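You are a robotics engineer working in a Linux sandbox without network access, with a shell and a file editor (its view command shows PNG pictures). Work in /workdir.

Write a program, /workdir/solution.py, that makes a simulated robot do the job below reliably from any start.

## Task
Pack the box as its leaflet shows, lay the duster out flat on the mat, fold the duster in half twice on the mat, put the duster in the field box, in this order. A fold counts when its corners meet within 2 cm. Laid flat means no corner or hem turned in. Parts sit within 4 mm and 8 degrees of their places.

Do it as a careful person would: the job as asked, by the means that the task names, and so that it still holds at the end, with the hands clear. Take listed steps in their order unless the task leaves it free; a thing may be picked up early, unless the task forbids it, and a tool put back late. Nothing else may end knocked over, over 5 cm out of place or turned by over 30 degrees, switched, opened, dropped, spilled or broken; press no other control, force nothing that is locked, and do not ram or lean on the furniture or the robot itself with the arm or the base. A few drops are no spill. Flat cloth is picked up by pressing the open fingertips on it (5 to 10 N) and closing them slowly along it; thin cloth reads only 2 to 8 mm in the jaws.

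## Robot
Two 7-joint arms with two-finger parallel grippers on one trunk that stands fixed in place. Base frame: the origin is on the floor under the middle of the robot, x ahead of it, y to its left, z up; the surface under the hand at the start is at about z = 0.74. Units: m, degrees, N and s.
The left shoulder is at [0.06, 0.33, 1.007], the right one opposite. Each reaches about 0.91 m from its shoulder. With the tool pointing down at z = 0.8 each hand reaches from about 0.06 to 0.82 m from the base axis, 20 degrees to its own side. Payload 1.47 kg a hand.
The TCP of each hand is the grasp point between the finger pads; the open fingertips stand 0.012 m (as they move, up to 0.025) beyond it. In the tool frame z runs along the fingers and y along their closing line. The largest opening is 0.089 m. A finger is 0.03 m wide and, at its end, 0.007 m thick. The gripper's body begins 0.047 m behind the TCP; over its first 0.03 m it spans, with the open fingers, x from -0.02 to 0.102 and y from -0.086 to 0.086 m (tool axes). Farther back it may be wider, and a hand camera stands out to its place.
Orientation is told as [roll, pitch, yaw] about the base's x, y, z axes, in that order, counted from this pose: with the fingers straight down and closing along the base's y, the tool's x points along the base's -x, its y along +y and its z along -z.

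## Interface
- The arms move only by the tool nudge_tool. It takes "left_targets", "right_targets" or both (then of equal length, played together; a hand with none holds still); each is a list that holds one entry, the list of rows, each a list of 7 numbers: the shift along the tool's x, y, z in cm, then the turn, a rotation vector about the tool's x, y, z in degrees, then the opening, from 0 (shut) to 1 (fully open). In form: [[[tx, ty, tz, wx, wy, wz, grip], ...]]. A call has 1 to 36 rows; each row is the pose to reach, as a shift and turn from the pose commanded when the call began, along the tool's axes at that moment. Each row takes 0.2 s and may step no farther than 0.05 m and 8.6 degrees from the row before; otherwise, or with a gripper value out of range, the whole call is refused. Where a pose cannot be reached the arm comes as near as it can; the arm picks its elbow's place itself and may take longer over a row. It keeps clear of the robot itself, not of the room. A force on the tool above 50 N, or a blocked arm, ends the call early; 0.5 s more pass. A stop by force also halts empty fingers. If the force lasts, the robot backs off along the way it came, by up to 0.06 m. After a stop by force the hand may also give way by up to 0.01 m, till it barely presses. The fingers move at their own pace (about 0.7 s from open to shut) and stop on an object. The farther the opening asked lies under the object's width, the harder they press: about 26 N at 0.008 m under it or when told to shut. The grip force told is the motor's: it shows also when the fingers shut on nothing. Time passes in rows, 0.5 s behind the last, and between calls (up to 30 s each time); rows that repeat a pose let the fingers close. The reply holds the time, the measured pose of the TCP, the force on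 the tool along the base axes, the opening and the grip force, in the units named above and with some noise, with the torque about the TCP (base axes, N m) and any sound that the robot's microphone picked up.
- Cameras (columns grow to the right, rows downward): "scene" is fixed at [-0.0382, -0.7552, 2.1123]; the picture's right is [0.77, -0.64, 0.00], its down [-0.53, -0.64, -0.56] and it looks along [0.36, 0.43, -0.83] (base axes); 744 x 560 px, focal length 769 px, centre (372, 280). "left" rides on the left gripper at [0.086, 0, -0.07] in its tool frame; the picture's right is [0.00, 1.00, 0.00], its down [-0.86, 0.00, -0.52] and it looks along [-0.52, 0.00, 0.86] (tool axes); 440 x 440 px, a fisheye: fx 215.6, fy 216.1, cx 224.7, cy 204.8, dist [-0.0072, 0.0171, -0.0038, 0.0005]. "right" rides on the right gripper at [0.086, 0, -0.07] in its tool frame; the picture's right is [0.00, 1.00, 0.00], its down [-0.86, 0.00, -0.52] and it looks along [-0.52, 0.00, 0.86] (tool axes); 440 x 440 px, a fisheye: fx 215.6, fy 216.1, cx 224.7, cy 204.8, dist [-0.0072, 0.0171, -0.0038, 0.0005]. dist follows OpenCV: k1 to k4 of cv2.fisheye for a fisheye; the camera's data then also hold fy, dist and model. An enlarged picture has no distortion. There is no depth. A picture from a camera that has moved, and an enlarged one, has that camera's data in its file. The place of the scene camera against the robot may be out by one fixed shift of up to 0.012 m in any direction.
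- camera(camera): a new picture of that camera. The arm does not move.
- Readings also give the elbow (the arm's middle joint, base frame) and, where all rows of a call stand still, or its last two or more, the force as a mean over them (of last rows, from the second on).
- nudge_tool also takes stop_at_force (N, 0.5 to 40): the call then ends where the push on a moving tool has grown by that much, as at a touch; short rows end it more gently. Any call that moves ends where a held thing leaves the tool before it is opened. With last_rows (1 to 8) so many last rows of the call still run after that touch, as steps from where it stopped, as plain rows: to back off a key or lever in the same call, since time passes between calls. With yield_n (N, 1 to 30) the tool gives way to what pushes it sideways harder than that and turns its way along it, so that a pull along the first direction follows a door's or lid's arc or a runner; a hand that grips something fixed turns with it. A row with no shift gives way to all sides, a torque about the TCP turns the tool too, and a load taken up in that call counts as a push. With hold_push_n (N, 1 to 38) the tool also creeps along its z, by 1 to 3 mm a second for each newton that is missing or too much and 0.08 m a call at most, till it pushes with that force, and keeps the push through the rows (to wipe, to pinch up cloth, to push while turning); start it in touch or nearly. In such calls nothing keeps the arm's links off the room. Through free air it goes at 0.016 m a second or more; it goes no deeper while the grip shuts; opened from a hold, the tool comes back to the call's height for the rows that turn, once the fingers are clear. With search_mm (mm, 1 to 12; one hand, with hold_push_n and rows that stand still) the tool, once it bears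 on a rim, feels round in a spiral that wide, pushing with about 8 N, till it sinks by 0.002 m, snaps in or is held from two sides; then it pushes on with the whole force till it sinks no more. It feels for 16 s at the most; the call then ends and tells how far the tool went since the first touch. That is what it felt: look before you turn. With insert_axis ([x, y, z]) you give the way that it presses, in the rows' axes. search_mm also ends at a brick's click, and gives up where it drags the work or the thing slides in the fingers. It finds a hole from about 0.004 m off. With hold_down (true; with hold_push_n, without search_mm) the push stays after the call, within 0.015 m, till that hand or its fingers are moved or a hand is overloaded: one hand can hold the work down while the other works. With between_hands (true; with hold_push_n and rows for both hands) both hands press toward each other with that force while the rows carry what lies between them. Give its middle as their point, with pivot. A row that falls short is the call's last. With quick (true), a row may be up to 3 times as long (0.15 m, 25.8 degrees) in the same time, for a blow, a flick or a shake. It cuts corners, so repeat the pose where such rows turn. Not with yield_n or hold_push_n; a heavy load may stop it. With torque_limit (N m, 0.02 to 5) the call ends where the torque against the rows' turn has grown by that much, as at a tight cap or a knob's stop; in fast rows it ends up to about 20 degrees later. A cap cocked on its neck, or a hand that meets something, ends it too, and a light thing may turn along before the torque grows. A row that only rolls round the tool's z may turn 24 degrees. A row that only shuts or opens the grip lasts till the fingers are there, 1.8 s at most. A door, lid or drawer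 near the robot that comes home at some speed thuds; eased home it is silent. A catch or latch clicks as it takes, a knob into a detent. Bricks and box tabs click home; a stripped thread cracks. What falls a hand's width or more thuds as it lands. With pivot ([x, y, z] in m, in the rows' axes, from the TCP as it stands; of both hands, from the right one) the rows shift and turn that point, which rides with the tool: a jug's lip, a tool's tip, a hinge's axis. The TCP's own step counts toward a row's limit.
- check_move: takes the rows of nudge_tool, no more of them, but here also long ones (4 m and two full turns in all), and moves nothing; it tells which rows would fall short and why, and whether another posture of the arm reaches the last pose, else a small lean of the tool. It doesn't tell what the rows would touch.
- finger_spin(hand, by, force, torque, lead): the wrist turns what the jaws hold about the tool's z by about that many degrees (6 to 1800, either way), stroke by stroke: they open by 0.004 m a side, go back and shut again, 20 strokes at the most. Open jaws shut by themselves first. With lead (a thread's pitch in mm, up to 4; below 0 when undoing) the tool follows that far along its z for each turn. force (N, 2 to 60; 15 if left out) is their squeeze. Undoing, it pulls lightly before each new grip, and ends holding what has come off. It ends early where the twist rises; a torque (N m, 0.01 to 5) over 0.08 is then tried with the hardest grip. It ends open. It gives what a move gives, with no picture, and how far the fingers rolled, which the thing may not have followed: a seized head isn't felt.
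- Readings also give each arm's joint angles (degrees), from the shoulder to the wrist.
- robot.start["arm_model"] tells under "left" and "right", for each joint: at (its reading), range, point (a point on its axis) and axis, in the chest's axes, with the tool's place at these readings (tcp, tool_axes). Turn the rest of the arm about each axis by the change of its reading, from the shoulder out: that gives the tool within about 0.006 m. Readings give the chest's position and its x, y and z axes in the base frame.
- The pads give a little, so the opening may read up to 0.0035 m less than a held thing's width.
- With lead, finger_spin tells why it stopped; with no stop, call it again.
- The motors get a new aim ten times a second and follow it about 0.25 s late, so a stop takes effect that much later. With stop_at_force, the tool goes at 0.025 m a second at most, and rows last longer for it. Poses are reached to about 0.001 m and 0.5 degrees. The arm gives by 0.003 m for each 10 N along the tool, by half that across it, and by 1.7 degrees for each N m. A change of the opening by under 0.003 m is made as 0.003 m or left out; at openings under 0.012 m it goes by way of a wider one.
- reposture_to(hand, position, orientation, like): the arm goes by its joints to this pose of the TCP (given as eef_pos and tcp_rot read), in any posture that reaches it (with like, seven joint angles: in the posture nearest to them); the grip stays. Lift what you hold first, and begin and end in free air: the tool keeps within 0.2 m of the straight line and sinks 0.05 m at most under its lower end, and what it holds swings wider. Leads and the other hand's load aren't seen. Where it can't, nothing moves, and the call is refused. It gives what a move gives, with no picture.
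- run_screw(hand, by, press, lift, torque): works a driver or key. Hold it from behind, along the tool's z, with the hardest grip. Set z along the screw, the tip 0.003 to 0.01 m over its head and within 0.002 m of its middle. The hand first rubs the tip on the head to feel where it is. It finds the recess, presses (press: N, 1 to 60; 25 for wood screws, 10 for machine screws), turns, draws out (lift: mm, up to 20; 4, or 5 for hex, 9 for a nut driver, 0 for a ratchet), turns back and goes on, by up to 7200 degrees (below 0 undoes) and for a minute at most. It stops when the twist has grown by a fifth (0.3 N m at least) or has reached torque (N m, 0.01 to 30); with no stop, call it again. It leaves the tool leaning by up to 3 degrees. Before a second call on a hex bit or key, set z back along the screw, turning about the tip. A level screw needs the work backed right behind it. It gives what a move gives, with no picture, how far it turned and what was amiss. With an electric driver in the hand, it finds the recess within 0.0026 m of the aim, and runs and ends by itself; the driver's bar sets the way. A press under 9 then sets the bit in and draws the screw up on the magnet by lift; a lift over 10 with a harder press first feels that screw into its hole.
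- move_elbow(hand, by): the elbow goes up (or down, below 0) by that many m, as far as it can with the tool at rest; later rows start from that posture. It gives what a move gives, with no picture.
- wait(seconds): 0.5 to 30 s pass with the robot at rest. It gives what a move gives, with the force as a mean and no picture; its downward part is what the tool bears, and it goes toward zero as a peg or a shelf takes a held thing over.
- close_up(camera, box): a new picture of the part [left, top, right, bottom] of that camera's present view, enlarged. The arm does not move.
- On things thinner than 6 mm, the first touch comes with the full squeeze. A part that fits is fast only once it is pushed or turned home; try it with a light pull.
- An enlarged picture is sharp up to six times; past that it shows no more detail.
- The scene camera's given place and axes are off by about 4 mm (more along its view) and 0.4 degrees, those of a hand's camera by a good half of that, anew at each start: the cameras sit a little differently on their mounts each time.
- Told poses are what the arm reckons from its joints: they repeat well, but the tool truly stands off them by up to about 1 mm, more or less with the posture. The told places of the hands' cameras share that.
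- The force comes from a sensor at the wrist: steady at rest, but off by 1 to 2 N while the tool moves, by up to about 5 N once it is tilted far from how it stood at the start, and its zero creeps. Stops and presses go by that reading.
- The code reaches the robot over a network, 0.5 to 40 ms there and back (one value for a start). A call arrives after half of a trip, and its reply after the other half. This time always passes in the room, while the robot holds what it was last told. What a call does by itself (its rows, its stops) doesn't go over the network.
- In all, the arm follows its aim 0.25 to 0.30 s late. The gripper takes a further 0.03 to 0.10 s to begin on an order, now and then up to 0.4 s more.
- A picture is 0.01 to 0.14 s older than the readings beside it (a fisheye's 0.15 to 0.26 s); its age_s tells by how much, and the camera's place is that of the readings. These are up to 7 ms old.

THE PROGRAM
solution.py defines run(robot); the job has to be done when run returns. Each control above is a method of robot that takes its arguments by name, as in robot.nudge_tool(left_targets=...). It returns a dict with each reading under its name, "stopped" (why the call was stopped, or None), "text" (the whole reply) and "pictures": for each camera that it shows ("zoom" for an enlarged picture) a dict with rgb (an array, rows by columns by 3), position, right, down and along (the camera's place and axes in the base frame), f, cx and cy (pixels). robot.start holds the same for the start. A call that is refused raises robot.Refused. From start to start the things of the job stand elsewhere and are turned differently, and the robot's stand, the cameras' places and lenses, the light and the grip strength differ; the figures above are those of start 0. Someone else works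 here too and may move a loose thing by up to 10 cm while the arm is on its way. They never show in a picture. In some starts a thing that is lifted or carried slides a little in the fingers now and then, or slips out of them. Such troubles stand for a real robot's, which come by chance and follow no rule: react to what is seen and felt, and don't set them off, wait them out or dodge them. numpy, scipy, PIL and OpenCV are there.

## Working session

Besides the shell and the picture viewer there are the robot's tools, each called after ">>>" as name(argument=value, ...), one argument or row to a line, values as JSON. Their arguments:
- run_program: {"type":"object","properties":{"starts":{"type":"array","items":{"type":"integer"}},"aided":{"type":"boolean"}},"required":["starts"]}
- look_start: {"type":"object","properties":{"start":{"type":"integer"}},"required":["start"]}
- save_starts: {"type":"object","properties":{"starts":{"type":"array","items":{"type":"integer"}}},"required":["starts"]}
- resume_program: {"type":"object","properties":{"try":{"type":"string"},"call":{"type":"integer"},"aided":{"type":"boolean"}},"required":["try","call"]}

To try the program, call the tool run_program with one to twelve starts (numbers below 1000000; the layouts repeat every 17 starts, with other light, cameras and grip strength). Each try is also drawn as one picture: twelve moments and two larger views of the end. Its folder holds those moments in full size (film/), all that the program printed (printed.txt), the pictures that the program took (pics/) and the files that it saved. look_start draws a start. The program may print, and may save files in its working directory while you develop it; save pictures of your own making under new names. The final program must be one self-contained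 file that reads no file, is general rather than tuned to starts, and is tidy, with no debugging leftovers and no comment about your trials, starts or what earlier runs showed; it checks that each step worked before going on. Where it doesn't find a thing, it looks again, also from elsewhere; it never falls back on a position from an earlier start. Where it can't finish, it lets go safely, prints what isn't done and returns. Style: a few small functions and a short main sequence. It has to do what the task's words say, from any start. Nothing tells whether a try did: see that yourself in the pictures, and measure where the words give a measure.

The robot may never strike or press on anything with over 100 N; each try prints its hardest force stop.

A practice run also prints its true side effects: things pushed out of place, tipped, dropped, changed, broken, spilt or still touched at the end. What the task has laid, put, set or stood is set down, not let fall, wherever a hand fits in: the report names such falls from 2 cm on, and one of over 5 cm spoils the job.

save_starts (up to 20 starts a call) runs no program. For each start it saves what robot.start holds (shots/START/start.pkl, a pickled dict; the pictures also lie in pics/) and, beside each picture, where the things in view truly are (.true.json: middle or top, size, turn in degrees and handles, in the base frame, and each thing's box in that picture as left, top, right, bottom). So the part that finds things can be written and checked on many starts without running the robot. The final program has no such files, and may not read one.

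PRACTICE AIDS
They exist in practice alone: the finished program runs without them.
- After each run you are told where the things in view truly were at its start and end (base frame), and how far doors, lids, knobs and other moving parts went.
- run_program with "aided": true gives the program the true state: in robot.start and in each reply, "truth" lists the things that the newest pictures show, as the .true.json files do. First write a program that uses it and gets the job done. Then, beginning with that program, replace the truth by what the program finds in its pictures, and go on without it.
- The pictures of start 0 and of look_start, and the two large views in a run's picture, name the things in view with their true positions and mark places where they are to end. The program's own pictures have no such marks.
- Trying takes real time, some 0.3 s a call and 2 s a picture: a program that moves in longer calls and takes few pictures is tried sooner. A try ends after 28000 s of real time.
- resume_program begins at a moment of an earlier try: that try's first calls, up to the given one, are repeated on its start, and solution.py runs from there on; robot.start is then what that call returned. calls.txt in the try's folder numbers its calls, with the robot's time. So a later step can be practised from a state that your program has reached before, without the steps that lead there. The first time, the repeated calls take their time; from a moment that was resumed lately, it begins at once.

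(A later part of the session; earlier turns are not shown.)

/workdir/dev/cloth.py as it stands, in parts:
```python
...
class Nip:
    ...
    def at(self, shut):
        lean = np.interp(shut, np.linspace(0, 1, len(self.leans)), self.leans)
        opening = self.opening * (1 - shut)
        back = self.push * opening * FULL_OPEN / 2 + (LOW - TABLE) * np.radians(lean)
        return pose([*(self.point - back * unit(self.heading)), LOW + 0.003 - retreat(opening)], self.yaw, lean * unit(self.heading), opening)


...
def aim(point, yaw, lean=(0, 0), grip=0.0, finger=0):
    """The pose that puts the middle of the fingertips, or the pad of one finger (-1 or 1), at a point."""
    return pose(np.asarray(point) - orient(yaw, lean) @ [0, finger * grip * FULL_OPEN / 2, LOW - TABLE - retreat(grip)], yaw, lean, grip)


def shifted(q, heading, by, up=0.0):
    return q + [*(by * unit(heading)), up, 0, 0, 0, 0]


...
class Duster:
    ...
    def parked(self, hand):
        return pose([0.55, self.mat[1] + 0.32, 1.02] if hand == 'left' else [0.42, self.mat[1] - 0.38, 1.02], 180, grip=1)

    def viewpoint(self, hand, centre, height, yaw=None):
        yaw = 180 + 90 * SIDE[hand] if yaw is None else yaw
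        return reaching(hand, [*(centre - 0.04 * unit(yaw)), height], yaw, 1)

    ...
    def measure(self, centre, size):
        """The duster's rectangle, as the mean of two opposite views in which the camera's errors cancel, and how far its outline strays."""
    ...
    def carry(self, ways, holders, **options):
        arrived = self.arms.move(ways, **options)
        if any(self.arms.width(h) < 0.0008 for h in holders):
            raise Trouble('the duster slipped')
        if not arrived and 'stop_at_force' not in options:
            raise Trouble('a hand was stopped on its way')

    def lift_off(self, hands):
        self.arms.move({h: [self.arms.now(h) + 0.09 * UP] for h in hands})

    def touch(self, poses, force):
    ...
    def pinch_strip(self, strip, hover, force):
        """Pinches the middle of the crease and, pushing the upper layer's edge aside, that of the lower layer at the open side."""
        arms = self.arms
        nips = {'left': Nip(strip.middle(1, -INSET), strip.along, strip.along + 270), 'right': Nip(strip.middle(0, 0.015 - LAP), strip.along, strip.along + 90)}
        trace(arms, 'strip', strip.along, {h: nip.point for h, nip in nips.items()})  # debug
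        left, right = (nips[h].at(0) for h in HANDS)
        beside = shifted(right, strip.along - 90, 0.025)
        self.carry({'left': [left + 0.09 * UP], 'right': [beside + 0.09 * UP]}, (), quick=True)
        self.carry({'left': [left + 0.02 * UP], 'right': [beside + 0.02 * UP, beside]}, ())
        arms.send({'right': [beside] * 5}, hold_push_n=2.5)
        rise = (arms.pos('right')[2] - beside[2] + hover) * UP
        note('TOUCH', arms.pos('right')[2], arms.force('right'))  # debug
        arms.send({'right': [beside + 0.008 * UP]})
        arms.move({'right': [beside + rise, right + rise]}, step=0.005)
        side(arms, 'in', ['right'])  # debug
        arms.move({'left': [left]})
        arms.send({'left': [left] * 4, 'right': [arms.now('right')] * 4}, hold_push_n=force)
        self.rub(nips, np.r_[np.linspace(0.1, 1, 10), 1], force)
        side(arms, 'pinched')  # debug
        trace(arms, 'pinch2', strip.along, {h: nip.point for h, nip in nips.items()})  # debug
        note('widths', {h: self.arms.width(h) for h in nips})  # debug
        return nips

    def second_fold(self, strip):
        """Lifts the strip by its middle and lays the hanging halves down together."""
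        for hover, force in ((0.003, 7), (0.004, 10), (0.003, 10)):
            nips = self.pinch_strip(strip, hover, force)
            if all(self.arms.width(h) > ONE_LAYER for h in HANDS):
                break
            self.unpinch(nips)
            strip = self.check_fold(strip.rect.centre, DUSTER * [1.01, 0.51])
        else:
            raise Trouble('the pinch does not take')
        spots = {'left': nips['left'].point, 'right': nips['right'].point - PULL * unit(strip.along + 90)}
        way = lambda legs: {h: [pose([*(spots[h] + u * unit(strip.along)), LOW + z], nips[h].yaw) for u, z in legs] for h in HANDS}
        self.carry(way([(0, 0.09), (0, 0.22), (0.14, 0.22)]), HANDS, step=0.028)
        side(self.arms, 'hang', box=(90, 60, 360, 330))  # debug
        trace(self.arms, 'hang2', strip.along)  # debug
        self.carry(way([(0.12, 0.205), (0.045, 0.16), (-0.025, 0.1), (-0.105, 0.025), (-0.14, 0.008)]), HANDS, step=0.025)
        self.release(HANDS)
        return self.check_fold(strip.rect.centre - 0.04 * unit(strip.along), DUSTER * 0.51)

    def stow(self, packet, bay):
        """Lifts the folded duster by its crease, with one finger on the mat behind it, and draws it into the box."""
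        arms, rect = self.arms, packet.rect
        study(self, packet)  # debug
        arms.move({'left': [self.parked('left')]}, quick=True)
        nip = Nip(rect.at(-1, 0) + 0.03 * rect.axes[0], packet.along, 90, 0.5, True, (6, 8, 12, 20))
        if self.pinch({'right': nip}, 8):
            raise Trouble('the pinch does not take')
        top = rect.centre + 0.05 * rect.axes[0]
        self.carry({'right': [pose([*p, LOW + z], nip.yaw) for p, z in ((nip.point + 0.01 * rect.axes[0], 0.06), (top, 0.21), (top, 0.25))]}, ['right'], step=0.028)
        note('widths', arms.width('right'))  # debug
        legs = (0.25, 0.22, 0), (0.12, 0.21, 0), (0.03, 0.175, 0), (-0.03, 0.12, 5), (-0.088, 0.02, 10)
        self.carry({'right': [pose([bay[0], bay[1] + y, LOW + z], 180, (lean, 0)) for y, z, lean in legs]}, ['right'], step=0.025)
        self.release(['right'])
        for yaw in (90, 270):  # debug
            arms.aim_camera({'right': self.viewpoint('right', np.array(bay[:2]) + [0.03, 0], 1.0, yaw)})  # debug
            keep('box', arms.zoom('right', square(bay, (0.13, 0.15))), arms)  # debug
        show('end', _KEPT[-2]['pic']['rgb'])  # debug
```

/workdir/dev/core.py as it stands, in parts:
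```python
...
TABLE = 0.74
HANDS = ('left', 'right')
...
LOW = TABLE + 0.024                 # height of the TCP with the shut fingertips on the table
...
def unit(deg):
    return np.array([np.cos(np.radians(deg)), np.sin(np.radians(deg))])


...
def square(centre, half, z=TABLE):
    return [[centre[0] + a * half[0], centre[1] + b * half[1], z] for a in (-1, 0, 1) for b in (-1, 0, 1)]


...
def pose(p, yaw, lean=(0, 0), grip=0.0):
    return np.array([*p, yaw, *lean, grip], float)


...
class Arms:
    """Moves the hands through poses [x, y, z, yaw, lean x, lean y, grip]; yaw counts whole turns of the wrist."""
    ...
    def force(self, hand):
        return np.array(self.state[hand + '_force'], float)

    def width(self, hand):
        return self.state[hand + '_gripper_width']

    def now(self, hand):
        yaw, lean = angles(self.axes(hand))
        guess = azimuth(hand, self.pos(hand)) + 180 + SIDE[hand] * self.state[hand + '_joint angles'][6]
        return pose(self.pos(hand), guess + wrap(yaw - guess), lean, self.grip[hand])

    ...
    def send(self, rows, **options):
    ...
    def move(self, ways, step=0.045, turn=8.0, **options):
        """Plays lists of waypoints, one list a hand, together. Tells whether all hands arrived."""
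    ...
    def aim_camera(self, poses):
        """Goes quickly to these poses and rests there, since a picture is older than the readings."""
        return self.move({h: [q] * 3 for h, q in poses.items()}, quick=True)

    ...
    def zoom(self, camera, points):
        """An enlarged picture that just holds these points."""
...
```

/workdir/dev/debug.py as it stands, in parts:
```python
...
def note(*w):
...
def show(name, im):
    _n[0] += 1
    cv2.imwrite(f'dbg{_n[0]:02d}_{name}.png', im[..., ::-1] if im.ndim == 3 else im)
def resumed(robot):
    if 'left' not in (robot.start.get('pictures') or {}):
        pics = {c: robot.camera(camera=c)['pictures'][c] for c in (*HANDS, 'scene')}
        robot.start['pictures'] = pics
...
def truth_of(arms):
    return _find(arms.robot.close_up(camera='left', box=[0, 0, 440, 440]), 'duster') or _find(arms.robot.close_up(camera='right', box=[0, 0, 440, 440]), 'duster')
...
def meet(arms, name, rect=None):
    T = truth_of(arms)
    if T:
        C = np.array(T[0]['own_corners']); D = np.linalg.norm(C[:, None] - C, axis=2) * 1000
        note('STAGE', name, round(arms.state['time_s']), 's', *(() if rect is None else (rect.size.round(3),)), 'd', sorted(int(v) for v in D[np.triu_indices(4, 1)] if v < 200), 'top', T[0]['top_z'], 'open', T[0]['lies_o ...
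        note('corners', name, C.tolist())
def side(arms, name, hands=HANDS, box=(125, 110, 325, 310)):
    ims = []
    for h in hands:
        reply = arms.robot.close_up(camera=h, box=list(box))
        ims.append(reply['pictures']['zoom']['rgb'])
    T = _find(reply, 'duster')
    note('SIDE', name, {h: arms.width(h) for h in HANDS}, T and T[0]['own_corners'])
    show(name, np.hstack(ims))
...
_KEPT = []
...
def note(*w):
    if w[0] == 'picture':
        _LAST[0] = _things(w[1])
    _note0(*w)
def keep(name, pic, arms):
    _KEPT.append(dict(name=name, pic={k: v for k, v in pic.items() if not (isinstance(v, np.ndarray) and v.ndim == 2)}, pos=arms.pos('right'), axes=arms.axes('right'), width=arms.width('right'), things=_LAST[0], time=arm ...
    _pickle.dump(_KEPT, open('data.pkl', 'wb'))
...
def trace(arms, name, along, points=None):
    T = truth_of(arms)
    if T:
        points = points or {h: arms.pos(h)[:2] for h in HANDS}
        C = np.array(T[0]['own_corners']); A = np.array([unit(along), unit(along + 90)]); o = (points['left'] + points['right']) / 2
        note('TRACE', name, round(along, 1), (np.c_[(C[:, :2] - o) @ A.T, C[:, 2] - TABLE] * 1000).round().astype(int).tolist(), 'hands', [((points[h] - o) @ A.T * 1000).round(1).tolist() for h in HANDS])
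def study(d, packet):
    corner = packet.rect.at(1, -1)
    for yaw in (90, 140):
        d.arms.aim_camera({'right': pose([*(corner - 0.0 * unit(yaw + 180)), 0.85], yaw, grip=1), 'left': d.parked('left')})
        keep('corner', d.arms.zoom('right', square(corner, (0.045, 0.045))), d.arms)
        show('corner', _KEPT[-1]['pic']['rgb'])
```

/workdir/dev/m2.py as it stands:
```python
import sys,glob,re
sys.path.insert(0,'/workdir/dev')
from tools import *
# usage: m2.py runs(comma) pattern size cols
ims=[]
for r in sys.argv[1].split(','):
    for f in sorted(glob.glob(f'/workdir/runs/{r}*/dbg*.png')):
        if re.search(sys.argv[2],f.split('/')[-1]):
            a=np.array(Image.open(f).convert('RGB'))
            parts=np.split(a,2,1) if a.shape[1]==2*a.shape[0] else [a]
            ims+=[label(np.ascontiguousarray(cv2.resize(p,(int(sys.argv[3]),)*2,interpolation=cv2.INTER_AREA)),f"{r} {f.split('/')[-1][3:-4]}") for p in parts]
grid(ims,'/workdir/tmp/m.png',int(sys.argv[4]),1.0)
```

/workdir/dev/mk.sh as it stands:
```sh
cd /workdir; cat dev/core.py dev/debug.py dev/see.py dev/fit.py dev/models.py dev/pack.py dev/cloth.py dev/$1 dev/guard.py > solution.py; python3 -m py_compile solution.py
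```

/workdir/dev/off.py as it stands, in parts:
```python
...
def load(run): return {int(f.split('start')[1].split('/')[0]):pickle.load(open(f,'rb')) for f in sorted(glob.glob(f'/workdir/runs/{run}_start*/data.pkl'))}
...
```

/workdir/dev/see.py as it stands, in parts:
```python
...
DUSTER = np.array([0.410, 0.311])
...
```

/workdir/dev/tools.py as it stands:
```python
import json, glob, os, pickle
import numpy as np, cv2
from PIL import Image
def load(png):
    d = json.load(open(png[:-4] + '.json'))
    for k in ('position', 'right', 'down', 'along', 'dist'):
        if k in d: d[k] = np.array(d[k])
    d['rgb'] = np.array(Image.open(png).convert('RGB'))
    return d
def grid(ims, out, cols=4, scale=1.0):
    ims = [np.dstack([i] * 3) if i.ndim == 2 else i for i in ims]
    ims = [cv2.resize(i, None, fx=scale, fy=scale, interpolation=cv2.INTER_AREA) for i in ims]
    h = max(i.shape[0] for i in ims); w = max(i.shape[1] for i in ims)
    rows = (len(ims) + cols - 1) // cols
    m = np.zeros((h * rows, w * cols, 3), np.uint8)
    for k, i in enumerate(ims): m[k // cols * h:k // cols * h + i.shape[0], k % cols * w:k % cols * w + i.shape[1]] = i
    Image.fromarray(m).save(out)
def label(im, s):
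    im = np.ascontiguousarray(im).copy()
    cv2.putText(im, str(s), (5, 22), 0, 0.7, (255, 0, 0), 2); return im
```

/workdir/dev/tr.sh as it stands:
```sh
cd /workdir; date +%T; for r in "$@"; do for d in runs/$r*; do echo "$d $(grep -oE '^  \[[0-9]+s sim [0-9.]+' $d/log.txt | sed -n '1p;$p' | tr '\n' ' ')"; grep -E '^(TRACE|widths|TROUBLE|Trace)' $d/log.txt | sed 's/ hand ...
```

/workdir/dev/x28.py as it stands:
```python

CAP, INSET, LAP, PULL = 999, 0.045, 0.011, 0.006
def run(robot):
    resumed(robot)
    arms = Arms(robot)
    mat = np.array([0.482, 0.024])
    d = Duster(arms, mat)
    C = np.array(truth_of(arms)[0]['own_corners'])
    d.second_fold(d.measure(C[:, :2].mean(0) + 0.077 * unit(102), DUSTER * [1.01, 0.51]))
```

View /workdir/tmp/m.png

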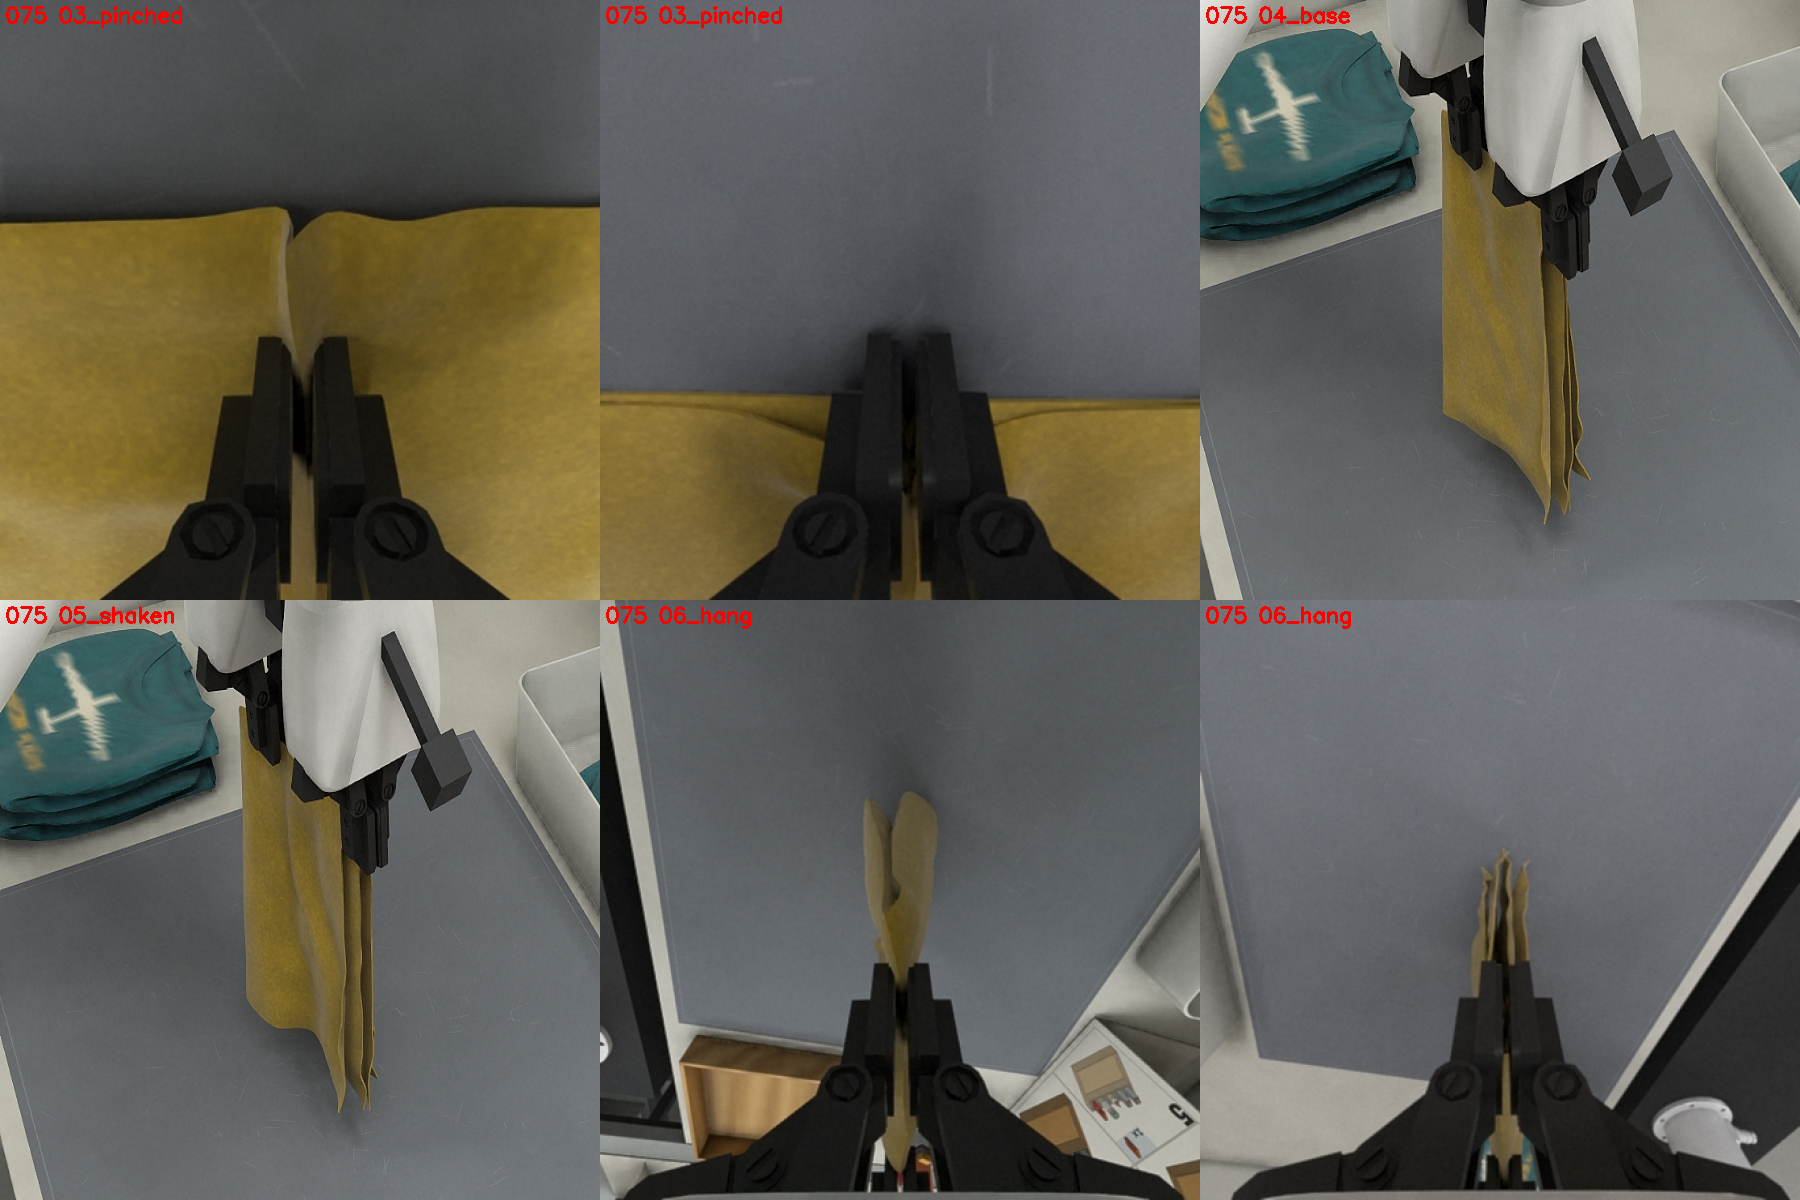

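```bash
cd /workdir && python3 - <<'EOF'
s=open('dev/cloth.py').read()
old=s[s.index("        spots = {'left': nips['left'].point, 'right': nips['right'].point - PULL"):s.index("        side(self.arms, 'hang', box=(90, 60, 360, 330))  # debug")]
new='''        across = unit(strip.along + 90)
        spots = {'left': nips['left'].point, 'right': nips['right'].point - PULL * across}
        way = lambda legs: {h: [pose([*(spots[h] + u * unit(strip.along)), LOW + z], nips[h].yaw) for u, z in legs] for h in HANDS}
        self.carry(way([(0, 0.09), (0, 0.22)]), HANDS, step=0.028)
        trace(self.arms, 'lifted', strip.along)  # debug
        note('widths', {h: self.arms.width(h) for h in nips})  # debug
        upright = way([(0, 0.22)])['right'][0]
        for lean in (22, 30):
            tilted = aim([*spots['right'], TABLE + 0.22], nips['right'].yaw, lean * across)
            self.carry({'right': [tilted, tilted, tilted, upright]}, HANDS)
            trace(self.arms, 'tilted', strip.along)  # debug
            note('widths', {h: self.arms.width(h) for h in nips}, self.arms.force('right'))  # debug
            if self.arms.width('right') < 0.0022:
                break
        self.carry(way([(0.14, 0.22)]), HANDS, step=0.028)
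'''
s=s.replace(old,new)
s=s.replace("        side(self.arms, 'hang', box=(90, 60, 360, 330))  # debug\n","").replace("        side(arms, 'in', ['right'])  # debug\n","")
open('dev/cloth.py','w').write(s)
EOF
sed -i 's/^CAP, INSET, LAP, PULL = .*/CAP, INSET, LAP, PULL = 999, 0.045, 0.010, 0.005/' dev/x28.py; sh dev/mk.sh x28.py
```

```text
(no output)
```

>>> resume_program(
  try="065_start1",
  call=110,
  aided=true,
)

```text
start 1: the program ran to its end; ended at 247 s after 40 calls; force stops 0; side effects: none; picture: runs/076_start1/film.png
truly, at the start (base frame, m): flight pack middle [0.572, -0.334, 0.795], turned -120.0 degrees; flight pack middle [0.675, -0.358, 0.795], turned 35.0 degrees; glue bottle middle [0.562, -0.432, 0.791], turned 102.0 degrees; propeller tube middle [0.646, -0.458, 0.807], turned 151.0 degrees; cell checker middle [0.619, -0.533, 0.778], turned 120.0 degrees; duster middle [0.592, 0.066, 0.761], its own corners [[0.542, 0.159, 0.741], [0.497, 0.099, 0.747], [0.696, -0.058, 0.741], [0.589, 0.12, 0.749]], 20% lying open; mat top [0.482, 0.024, 0.74], turned -90.0 degrees; field box top [0.343, -0.421, 0.746], turned -90.0 degrees; charging chart middle [0.243, -0.764, 0.873], turned 0.0 degrees; field box middle [0.375, -0.421, 0.763], turned -90.0 degrees
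truly, at the end (base frame, m): flight pack middle [0.572, -0.334, 0.795], turned -120.0 degrees; flight pack middle [0.675, -0.358, 0.795], turned 35.0 degrees; glue bottle middle [0.562, -0.432, 0.791], turned 102.0 degrees; propeller tube middle [0.646, -0.458, 0.807], turned 151.0 degrees; cell checker middle [0.619, -0.533, 0.778], turned 120.0 degrees; duster middle [0.412, -0.001, 0.744], its own corners [[0.515, -0.06, 0.741], [0.523, -0.059, 0.741], [0.53, -0.056, 0.744], [0.52, -0.037, 0.763]], 26% lying open; mat top [0.482, 0.024, 0.74], turned -90.0 degrees; field box top [0.343, -0.421, 0.746], turned -90.0 degrees; field box middle [0.375, -0.421, 0.763], turned -90.0 degrees; field box leaflet middle [0.831, -0.359, 0.873], turned -97.0 degrees
```

>>> resume_program(
  try="065_start7",
  call=102,
  aided=true,
)

```text
start 7: the program ran to its end; ended at 233 s after 39 calls; force stops 0; side effects: none; picture: runs/077_start7/film.png
truly, at the start (base frame, m): flight pack middle [0.472, -0.585, 0.795], turned -90.0 degrees; flight pack middle [0.597, -0.318, 0.795], turned 163.0 degrees; glue bottle middle [0.671, -0.346, 0.791], turned 14.0 degrees; propeller tube middle [0.554, -0.459, 0.807], turned 107.0 degrees; cell checker middle [0.664, -0.404, 0.778], turned 81.0 degrees; duster middle [0.58, 0.056, 0.76], its own corners [[0.527, 0.15, 0.741], [0.481, 0.082, 0.748], [0.683, -0.082, 0.741], [0.572, 0.126, 0.747]], 20% lying open; mat top [0.482, 0.024, 0.74], turned -90.0 degrees; field box top [0.343, -0.421, 0.746], turned -90.0 degrees; charging chart middle [0.243, -0.764, 0.873], turned 0.0 degrees; field box middle [0.375, -0.421, 0.763], turned -90.0 degrees
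truly, at the end (base frame, m): flight pack middle [0.472, -0.585, 0.795], turned -90.0 degrees; flight pack middle [0.597, -0.318, 0.795], turned 163.0 degrees; glue bottle middle [0.671, -0.346, 0.791], turned 14.0 degrees; propeller tube middle [0.554, -0.459, 0.807], turned 107.0 degrees; cell checker middle [0.664, -0.404, 0.778], turned 81.0 degrees; duster middle [0.416, -0.003, 0.744], its own corners [[0.528, -0.064, 0.755], [0.526, -0.043, 0.75], [0.523, -0.061, 0.741], [0.524, -0.061, 0.748]], 26% lying open; mat top [0.482, 0.024, 0.74], turned -90.0 degrees; field box top [0.343, -0.421, 0.746], turned -90.0 degrees; field box middle [0.375, -0.421, 0.763], turned -90.0 degrees
```

```bash
cd /workdir && sh dev/tr.sh 076 077;  python3 dev/m2.py 076,077 'pinched|03_measure' 500 3
```

```text
20:01:13
runs/076_start1   [5s sim 201.6   [163s sim 246.8 
strip 12.6 [[-211,-50,8],[-208,-49,6],[208,-51,1],[202,-48,13]]
pinch2 12.6 [[-191,-55,8],[-191,-53,6],[192,-50,1],[185,-48,14]]
widths {'left': 0.0061,'right': 0.0024}
lifted 12.6 [[-28,-70,39],[-12,-54,23],[-5,-52,20],[11,-58,42]]
widths {'left': 0.0048,'right': 0.0024}
tilted 12.6 [[-29,-55,31],[-11,-60,28],[-7,-59,26],[16,-40,29]]
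widths {'left': 0.0048,'right': 0.0024} [-0.1  2.2  0.2]
tilted 12.6 [[-29,-52,29],[-10,-59,27],[-5,-58,25],[16,-38,27]]
widths {'left': 0.0048,'right': 0.002} [-0.3  1.4 -0.4]
hang2 12.6 [[-42,-45,31],[-17,-54,27],[-13,-55,25],[10,-36,27]]
runs/077_start7   [6s sim 186.2   [191s sim 232.9 
strip 12.2 [[212,-45,4],[200,-48,2],[-210,-52,5],[-204,-46,1]]
pinch2 12.2 [[194,-49,4],[182,-52,2],[-190,-54,5],[-187,-48,1]]
widths {'left': 0.0027,'right': 0.0027}
lifted 12.2 [[5,-51,20],[15,-42,30],[-16,-52,24],[2,-48,23]]
widths {'left': 0.0024,'right': 0.0024}
tilted 12.2 [[5,-58,24],[11,-44,31],[-15,-56,26],[1,-54,27]]
widths {'left': 0.0024,'right': 0.0024} [ 0.  -0.1  0.1]
tilted 12.2 [[3,-60,25],[10,-43,30],[-17,-55,25],[0,-56,28]]
widths {'left': 0.0024,'right': 0.0024} [-0.3  0.4  0.3]
hang2 12.2 [[23,-54,25],[26,-35,29],[-7,-48,24],[19,-49,28]]
076_1 fold 210x159 s3 max 32 [[-8,-5,0],[0,-6,0],[7,-5,3],[1,16,22]]
077_7 fold 207x155 s4 max 22 [[2,-7,14],[3,14,9],[-3,-3,0],[-2,-3,7]]
```

View /workdir/tmp/m.png

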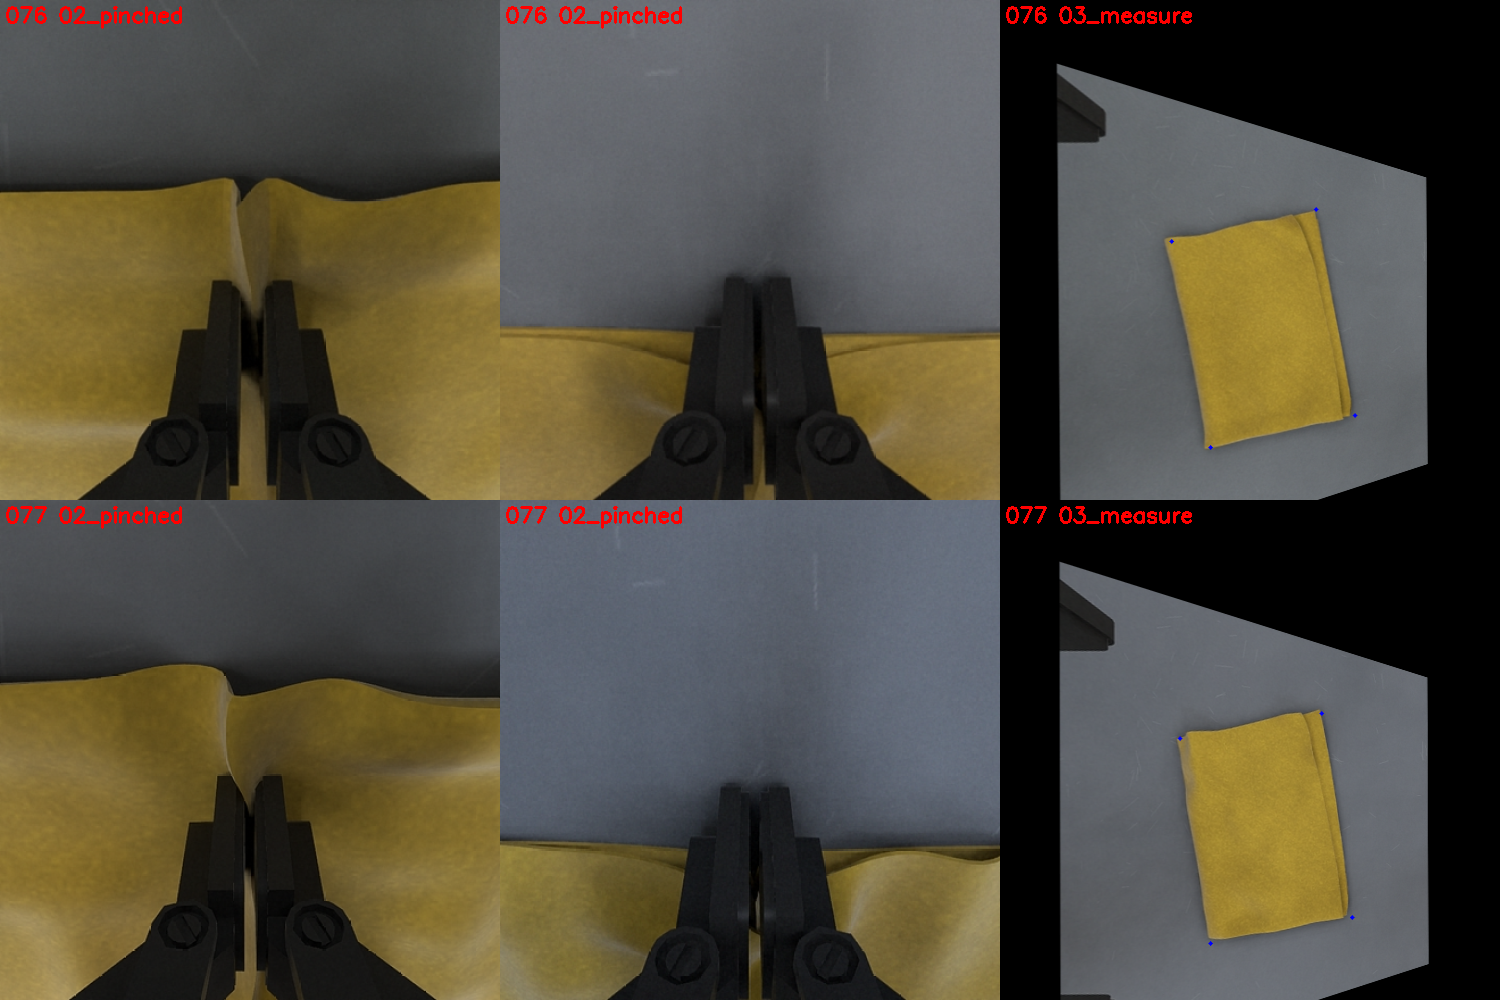

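```bash
cd /workdir && python3 - <<'EOF'
import pickle,sys,numpy as np,cv2
ims=[]
for r in ('076_start1','077_start7'):
    K=pickle.load(open(f'runs/{r}/data.pkl','rb'))
    for k in K[-2:]:
        a=k['pic']['rgb']; print(a.shape); ims.append(cv2.resize(a,(900,int(900*a.shape[0]/a.shape[1])),interpolation=cv2.INTER_CUBIC))
h=min(i.shape[0] for i in ims)
cv2.imwrite('tmp/m.png',np.vstack([np.hstack([i[:h] for i in ims[:2]]),np.hstack([i[:h] for i in ims[2:]])])[...,::-1])
EOF
```

```text
(440, 440, 3)
(440, 440, 3)
(440, 440, 3)
(440, 440, 3)
```

View /workdir/tmp/m.png

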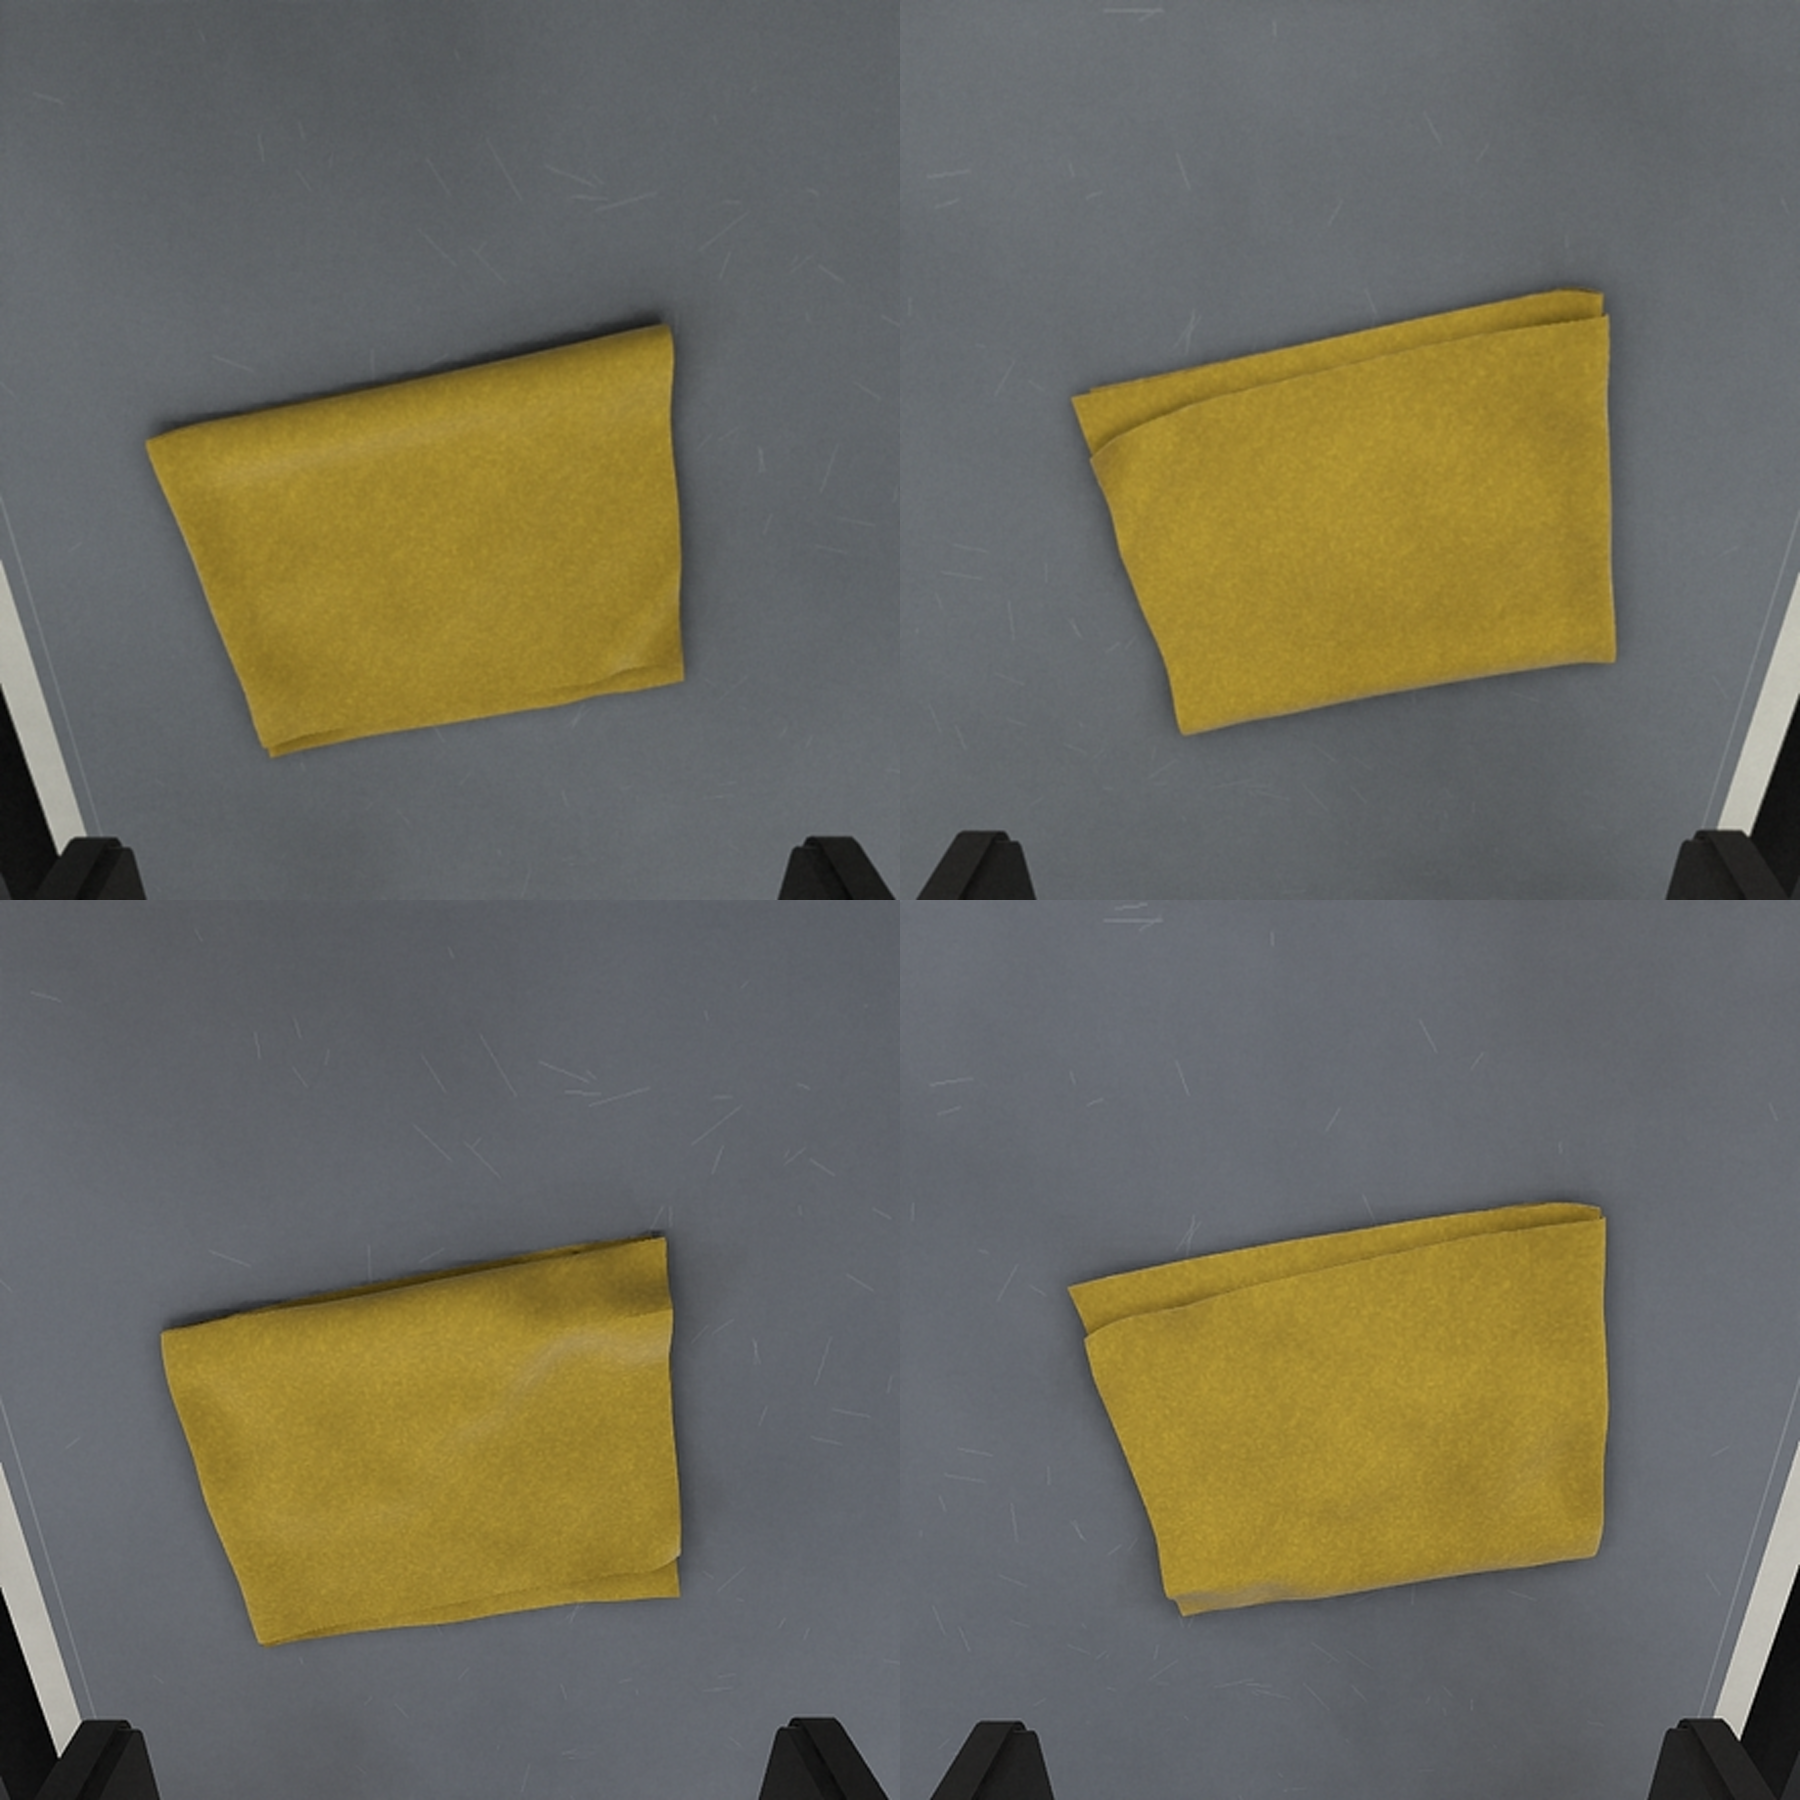

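```bash
cd /workdir && grep -H 'TRACE flat' runs/065*/log.txt | sed 's/ hands.*//; s/, /,/g; s/runs.065_start//; s/.log.txt:TRACE//' | cut -c1-120; python3 - <<'EOF'
import re,ast,numpy as np
for s in (1,7,3):
    print('start',s); t=0; last=None
    for l in open(f'/workdir/runs/065_start{s}/log.txt'):
        m=re.match(r'  \[\d+s sim ([\d.]+)',l)
        if m: t=float(m[1])
        if l.startswith('  picture TRUTH'):
            C=np.array(ast.literal_eval(l[l.index('[['):l.index(']]')+2]))
            z=((C[:,2]-0.741)*1000).round().astype(int).tolist()
            if t<205: print('  ',t,z,(C[:,:2]*1000).astype(int).tolist())
        if l.startswith(('REPORT','HOLD','hang')): print('     ',l[:70].strip())
EOF
```

```text
0 flat 1.2 [[-211,-161,1],[-204,156,7],[211,156,1],[203,-156,9]]
1 flat 2.0 [[-211,-158,6],[-207,159,1],[208,160,1],[202,-154,12]]
11 flat 90.5 [[211,160,9],[207,-157,1],[-209,-156,1],[-197,153,23]]
14 flat -0.3 [[-210,-161,6],[-207,157,1],[210,159,3],[196,-147,1]]
15 flat 86.0 [[-212,-157,1],[-207,154,7],[208,160,1],[198,-151,18]]
2 flat -0.1 [[-210,-161,2],[-207,154,1],[208,155,7],[196,-150,1]]
3 flat -3.3 [[-209,-158,6],[-207,159,3],[210,160,1],[202,-155,13]]
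4 flat 91.6 [[210,160,5],[206,-158,1],[-209,-158,6],[-199,152,18]]
7 flat 91.4 [[208,160,1],[201,-151,1],[-210,-159,1],[-206,158,6]]
start 1
   4.5 [0, 6, 0, 8] [[542, 159], [497, 99], [696, -58], [589, 120]]
      REPORT None 4 s share 0.184 off 114 gaps [7, 127, 226, 355] true [91,
   23.5 [514, 444, 189, 239] [[492, -50], [458, -10], [374, -85], [476, -81]]
      hang 0.3440000000000003
   28.4 [180, 124, 0, 0] [[485, 268], [438, 296], [373, 69], [491, 123]]
   43.9 [63, 130, 513, 310] [[517, 169], [461, 139], [485, 72], [441, 116]]
      hang 0.5200000000000005
   48.6 [0, 0, 361, 149] [[497, 5], [417, -137], [476, -225], [438, -173]]
   59.7 [7, 0, 361, 148] [[497, -9], [409, -157], [476, -224], [438, -174]]
   81.7 [17, 0, 1, 0] [[312, 255], [531, 133], [313, -211], [508, -52]]
   117.7 [0, 0, 0, 17] [[302, 216], [493, 158], [591, -169], [280, -147]]
      REPORT unfurled 118 s share 0.818 off 84 gaps [97, 4, 39, 2] true [134
      HOLD 0.013 ({'left': 92.07903457383719, 'right': 92.07903457383719}, 0
   151.2 [9, 0, 0, 5] [[276, -133], [271, 175], [678, 184], [673, -116]]
      REPORT redrawn 151 s share 0.997 off 12 gaps [4, 18, 7, 2] true [-4, 9
   173.9 [5, 0, 0, 11] [[281, -132], [274, 185], [689, 201], [694, -113]]
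      REPORT ironed 174 s share 1.023 off 3 gaps [1, 2, 3, 0] true [-4, 1, -
   175.2 [5, 0, 0, 11] [[281, -132], [274, 185], [689, 201], [694, -113]]
   178.9 [5, 0, 0, 11] [[281, -132], [274, 185], [689, 201], [694, -113]]
   196.8 [7, 5, 0, 12] [[270, -105], [272, -103], [679, -14], [672, -13]]
   200.4 [7, 5, 0, 12] [[270, -105], [272, -103], [679, -14], [672, -13]]
start 7
   4.6 [0, 7, 0, 6] [[527, 150], [481, 82], [683, -82], [572, 126]]
      REPORT None 5 s share 0.183 off 112 gaps [26, 215, 141, 344] true [76,
   19.9 [526, 425, 161, 204] [[505, -51], [471, 3], [406, -99], [478, -33]]
      hang 0.37600000000000033
   24.7 [222, 132, 2, 0] [[495, 265], [443, 303], [369, 59], [437, 142]]
   40.0 [68, 161, 492, 285] [[497, 143], [379, 76], [429, 84], [497, 43]]
      hang 0.48600000000000043
   44.0 [0, 1, 319, 90] [[445, -39], [420, -199], [417, -217], [478, -250]]
   63.6 [0, 1, 4, 0] [[388, 291], [408, 173], [266, -197], [539, -68]]
   99.6 [7, 3, 9, 10] [[313, 215], [395, 262], [578, -102], [286, -170]]
      REPORT unfurled 100 s share 0.671 off 119 gaps [64, 1, 127, 23] true [
      HOLD 0.031 ({'left': -26.189899755556894, 'right': -26.189899755556894
   124.7 [0, 0, 0, 14] [[366, 218], [667, 215], [689, -176], [388, -179]]
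      REPORT redrawn 125 s share 0.975 off 8 gaps [11, 7, 7, 7] true [8, 1,
   148.4 [0, 0, 0, 5] [[366, 231], [677, 231], [695, -179], [378, -183]]
      REPORT ironed 148 s share 0.991 off 6 gaps [8, 3, 0, 4] true [-2, 5, -
   151.5 [0, 0, 0, 5] [[366, 231], [677, 231], [695, -179], [378, -183]]
   155.2 [0, 0, 0, 5] [[366, 231], [677, 231], [695, -179], [378, -183]]
   179.5 [3, 1, 4, 0] [[681, -10], [670, -15], [270, -106], [275, -99]]
   184.8 [3, 1, 4, 0] [[681, -10], [670, -15], [270, -106], [275, -99]]
start 3
   4.7 [0, 6, 5, 0] [[605, 87], [569, 22], [776, -113], [716, 78]]
      REPORT None 5 s share 0.184 off 136 gaps [325, 66, 298, 19] true [333,
   23.3 [519, 539, 192, 263] [[506, -59], [449, -28], [382, 14], [467, -131]]
      hang 0.3100000000000003
   28.4 [143, 178, 1, 0] [[495, 259], [448, 284], [398, 63], [507, 100]]
   43.5 [94, 115, 499, 375] [[516, 103], [432, 83], [529, 28], [456, 143]]
      hang 0.4520000000000004
   47.6 [0, 2, 247, 147] [[491, 6], [395, -143], [519, -252], [467, -138]]
   65.6 [512, 304, 63, 156] [[446, -46], [477, -84], [463, -99], [546, -17]]
      hang 0.49800000000000044
   70.8 [341, 128, 0, 0] [[441, 275], [447, 262], [425, 71], [531, 256]]
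   93.6 [-1, 2, 1, 0] [[297, 263], [469, 133], [286, -195], [543, -30]]
   128.0 [0, 2, 3, 11] [[316, 201], [502, 258], [595, -142], [283, -150]]
      REPORT unfurled 128 s share 0.833 off 66 gaps [84, 8, 42, 2] true [80,
      HOLD 0.017 ({'left': 87.76223089406541, 'right': 87.76223089406541}, 0
   164.5 [17, 2, 0, 14] [[249, -88], [273, 221], [679, 190], [648, -109]]
      REPORT redrawn 164 s share 0.987 off 6 gaps [5, 9, 6, 2] true [-2, 8,
   188.0 [5, 2, 0, 12] [[252, -101], [272, 215], [689, 192], [663, -122]]
      REPORT ironed 188 s share 1.0 off 3 gaps [2, 3, 4, 1] true [5, -1, 3,
   189.2 [5, 2, 0, 12] [[252, -101], [272, 215], [689, 192], [663, -122]]
   192.9 [5, 2, 0, 12] [[252, -101], [272, 215], [689, 192], [663, -122]]
```

```bash
cd /workdir && python3 - <<'EOF'
s=open('dev/cloth.py').read()
s=s.replace("        study(self, packet)  # debug\n","")
s=s.replace("for lean in (22, 30):","for lean in (25,):")
s=s.replace("        side(arms, 'pinched')  # debug\n","")
s=s.replace("""        for yaw in (90, 270):  # debug
            arms.aim_camera({'right': self.viewpoint('right', np.array(bay[:2]) + [0.03, 0], 1.0, yaw)})  # debug
            keep('box', arms.zoom('right', square(bay, (0.13, 0.15))), arms)  # debug
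        show('end', _KEPT[-2]['pic']['rgb'])  # debug""","""        meet(arms, 'stowed')  # debug""")
open('dev/cloth.py','w').write(s)
EOF
cat > dev/x31.py <<'EOF'


CAP, INSET, LAP, PULL = 999, 0.045, 0.0065, 0.004
def run(robot):
    resumed(robot)
    arms = Arms(robot)
    mat = np.array([0.482, 0.024])
    d = Duster(arms, mat)
    C = np.array(truth_of(arms)[0]['own_corners'])
    p = d.second_fold(d.measure(C[:, :2].mean(0) + 0.077 * unit(102), DUSTER * [1.01, 0.51]))
    r = p.rect
    corner = {h: r.at(1, -1) for h in HANDS}
    trace(arms, 'laid', p.along, corner)
    arms.move({'left': [d.parked('left')]}, quick=True)
    q = pose([*r.at(0.65, -0.3), LOW + 0.008], p.along + 90)
    d.touch({'right': q}, 2.5)
    q = arms.now('right')
    arms.send({'right': [shifted(q, p.along - 90, t) for t in (0.003, 0.006, 0.009, 0.012)]}, hold_push_n=2.5)
    d.lift_off(['right'])
    trace(arms, 'dragged', p.along, corner)
    meet(arms, 'drag')
    d.stow(p, [0.3435, mat[1] - 0.445])
EOF
sh dev/mk.sh x31.py
```

```text
(no output)
```

>>> resume_program(
  try="065_start7",
  call=102,
  aided=true,
)

```text
start 7: the program ran to its end; ended at 219 s after 29 calls; force stops 0; side effects: none; picture: runs/078_start7/film.png
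truly, at the start (base frame, m): flight pack middle [0.472, -0.585, 0.795], turned -90.0 degrees; flight pack middle [0.597, -0.318, 0.795], turned 163.0 degrees; glue bottle middle [0.671, -0.346, 0.791], turned 14.0 degrees; propeller tube middle [0.554, -0.459, 0.807], turned 107.0 degrees; cell checker middle [0.664, -0.404, 0.778], turned 81.0 degrees; duster middle [0.58, 0.056, 0.76], its own corners [[0.527, 0.15, 0.741], [0.481, 0.082, 0.748], [0.683, -0.082, 0.741], [0.572, 0.126, 0.747]], 20% lying open; mat top [0.482, 0.024, 0.74], turned -90.0 degrees; field box top [0.343, -0.421, 0.746], turned -90.0 degrees; charging chart middle [0.243, -0.764, 0.873], turned 0.0 degrees; field box middle [0.375, -0.421, 0.763], turned -90.0 degrees
truly, at the end (base frame, m): flight pack middle [0.472, -0.585, 0.795], turned -90.0 degrees; flight pack middle [0.597, -0.318, 0.795], turned 163.0 degrees; glue bottle middle [0.671, -0.346, 0.791], turned 14.0 degrees; propeller tube middle [0.554, -0.459, 0.807], turned 107.0 degrees; cell checker middle [0.664, -0.404, 0.778], turned 81.0 degrees; duster middle [0.463, 0.016, 0.743], its own corners [[0.675, -0.005, 0.744], [0.664, -0.01, 0.742], [0.295, -0.104, 0.744], [0.297, -0.098, 0.741]], 48% lying open; mat top [0.482, 0.024, 0.74], turned -90.0 degrees; field box top [0.343, -0.421, 0.746], turned -90.0 degrees; field box middle [0.375, -0.421, 0.763], turned -90.0 degrees
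EXC <run_path>.Trouble: the edges of the fold do not meet
```

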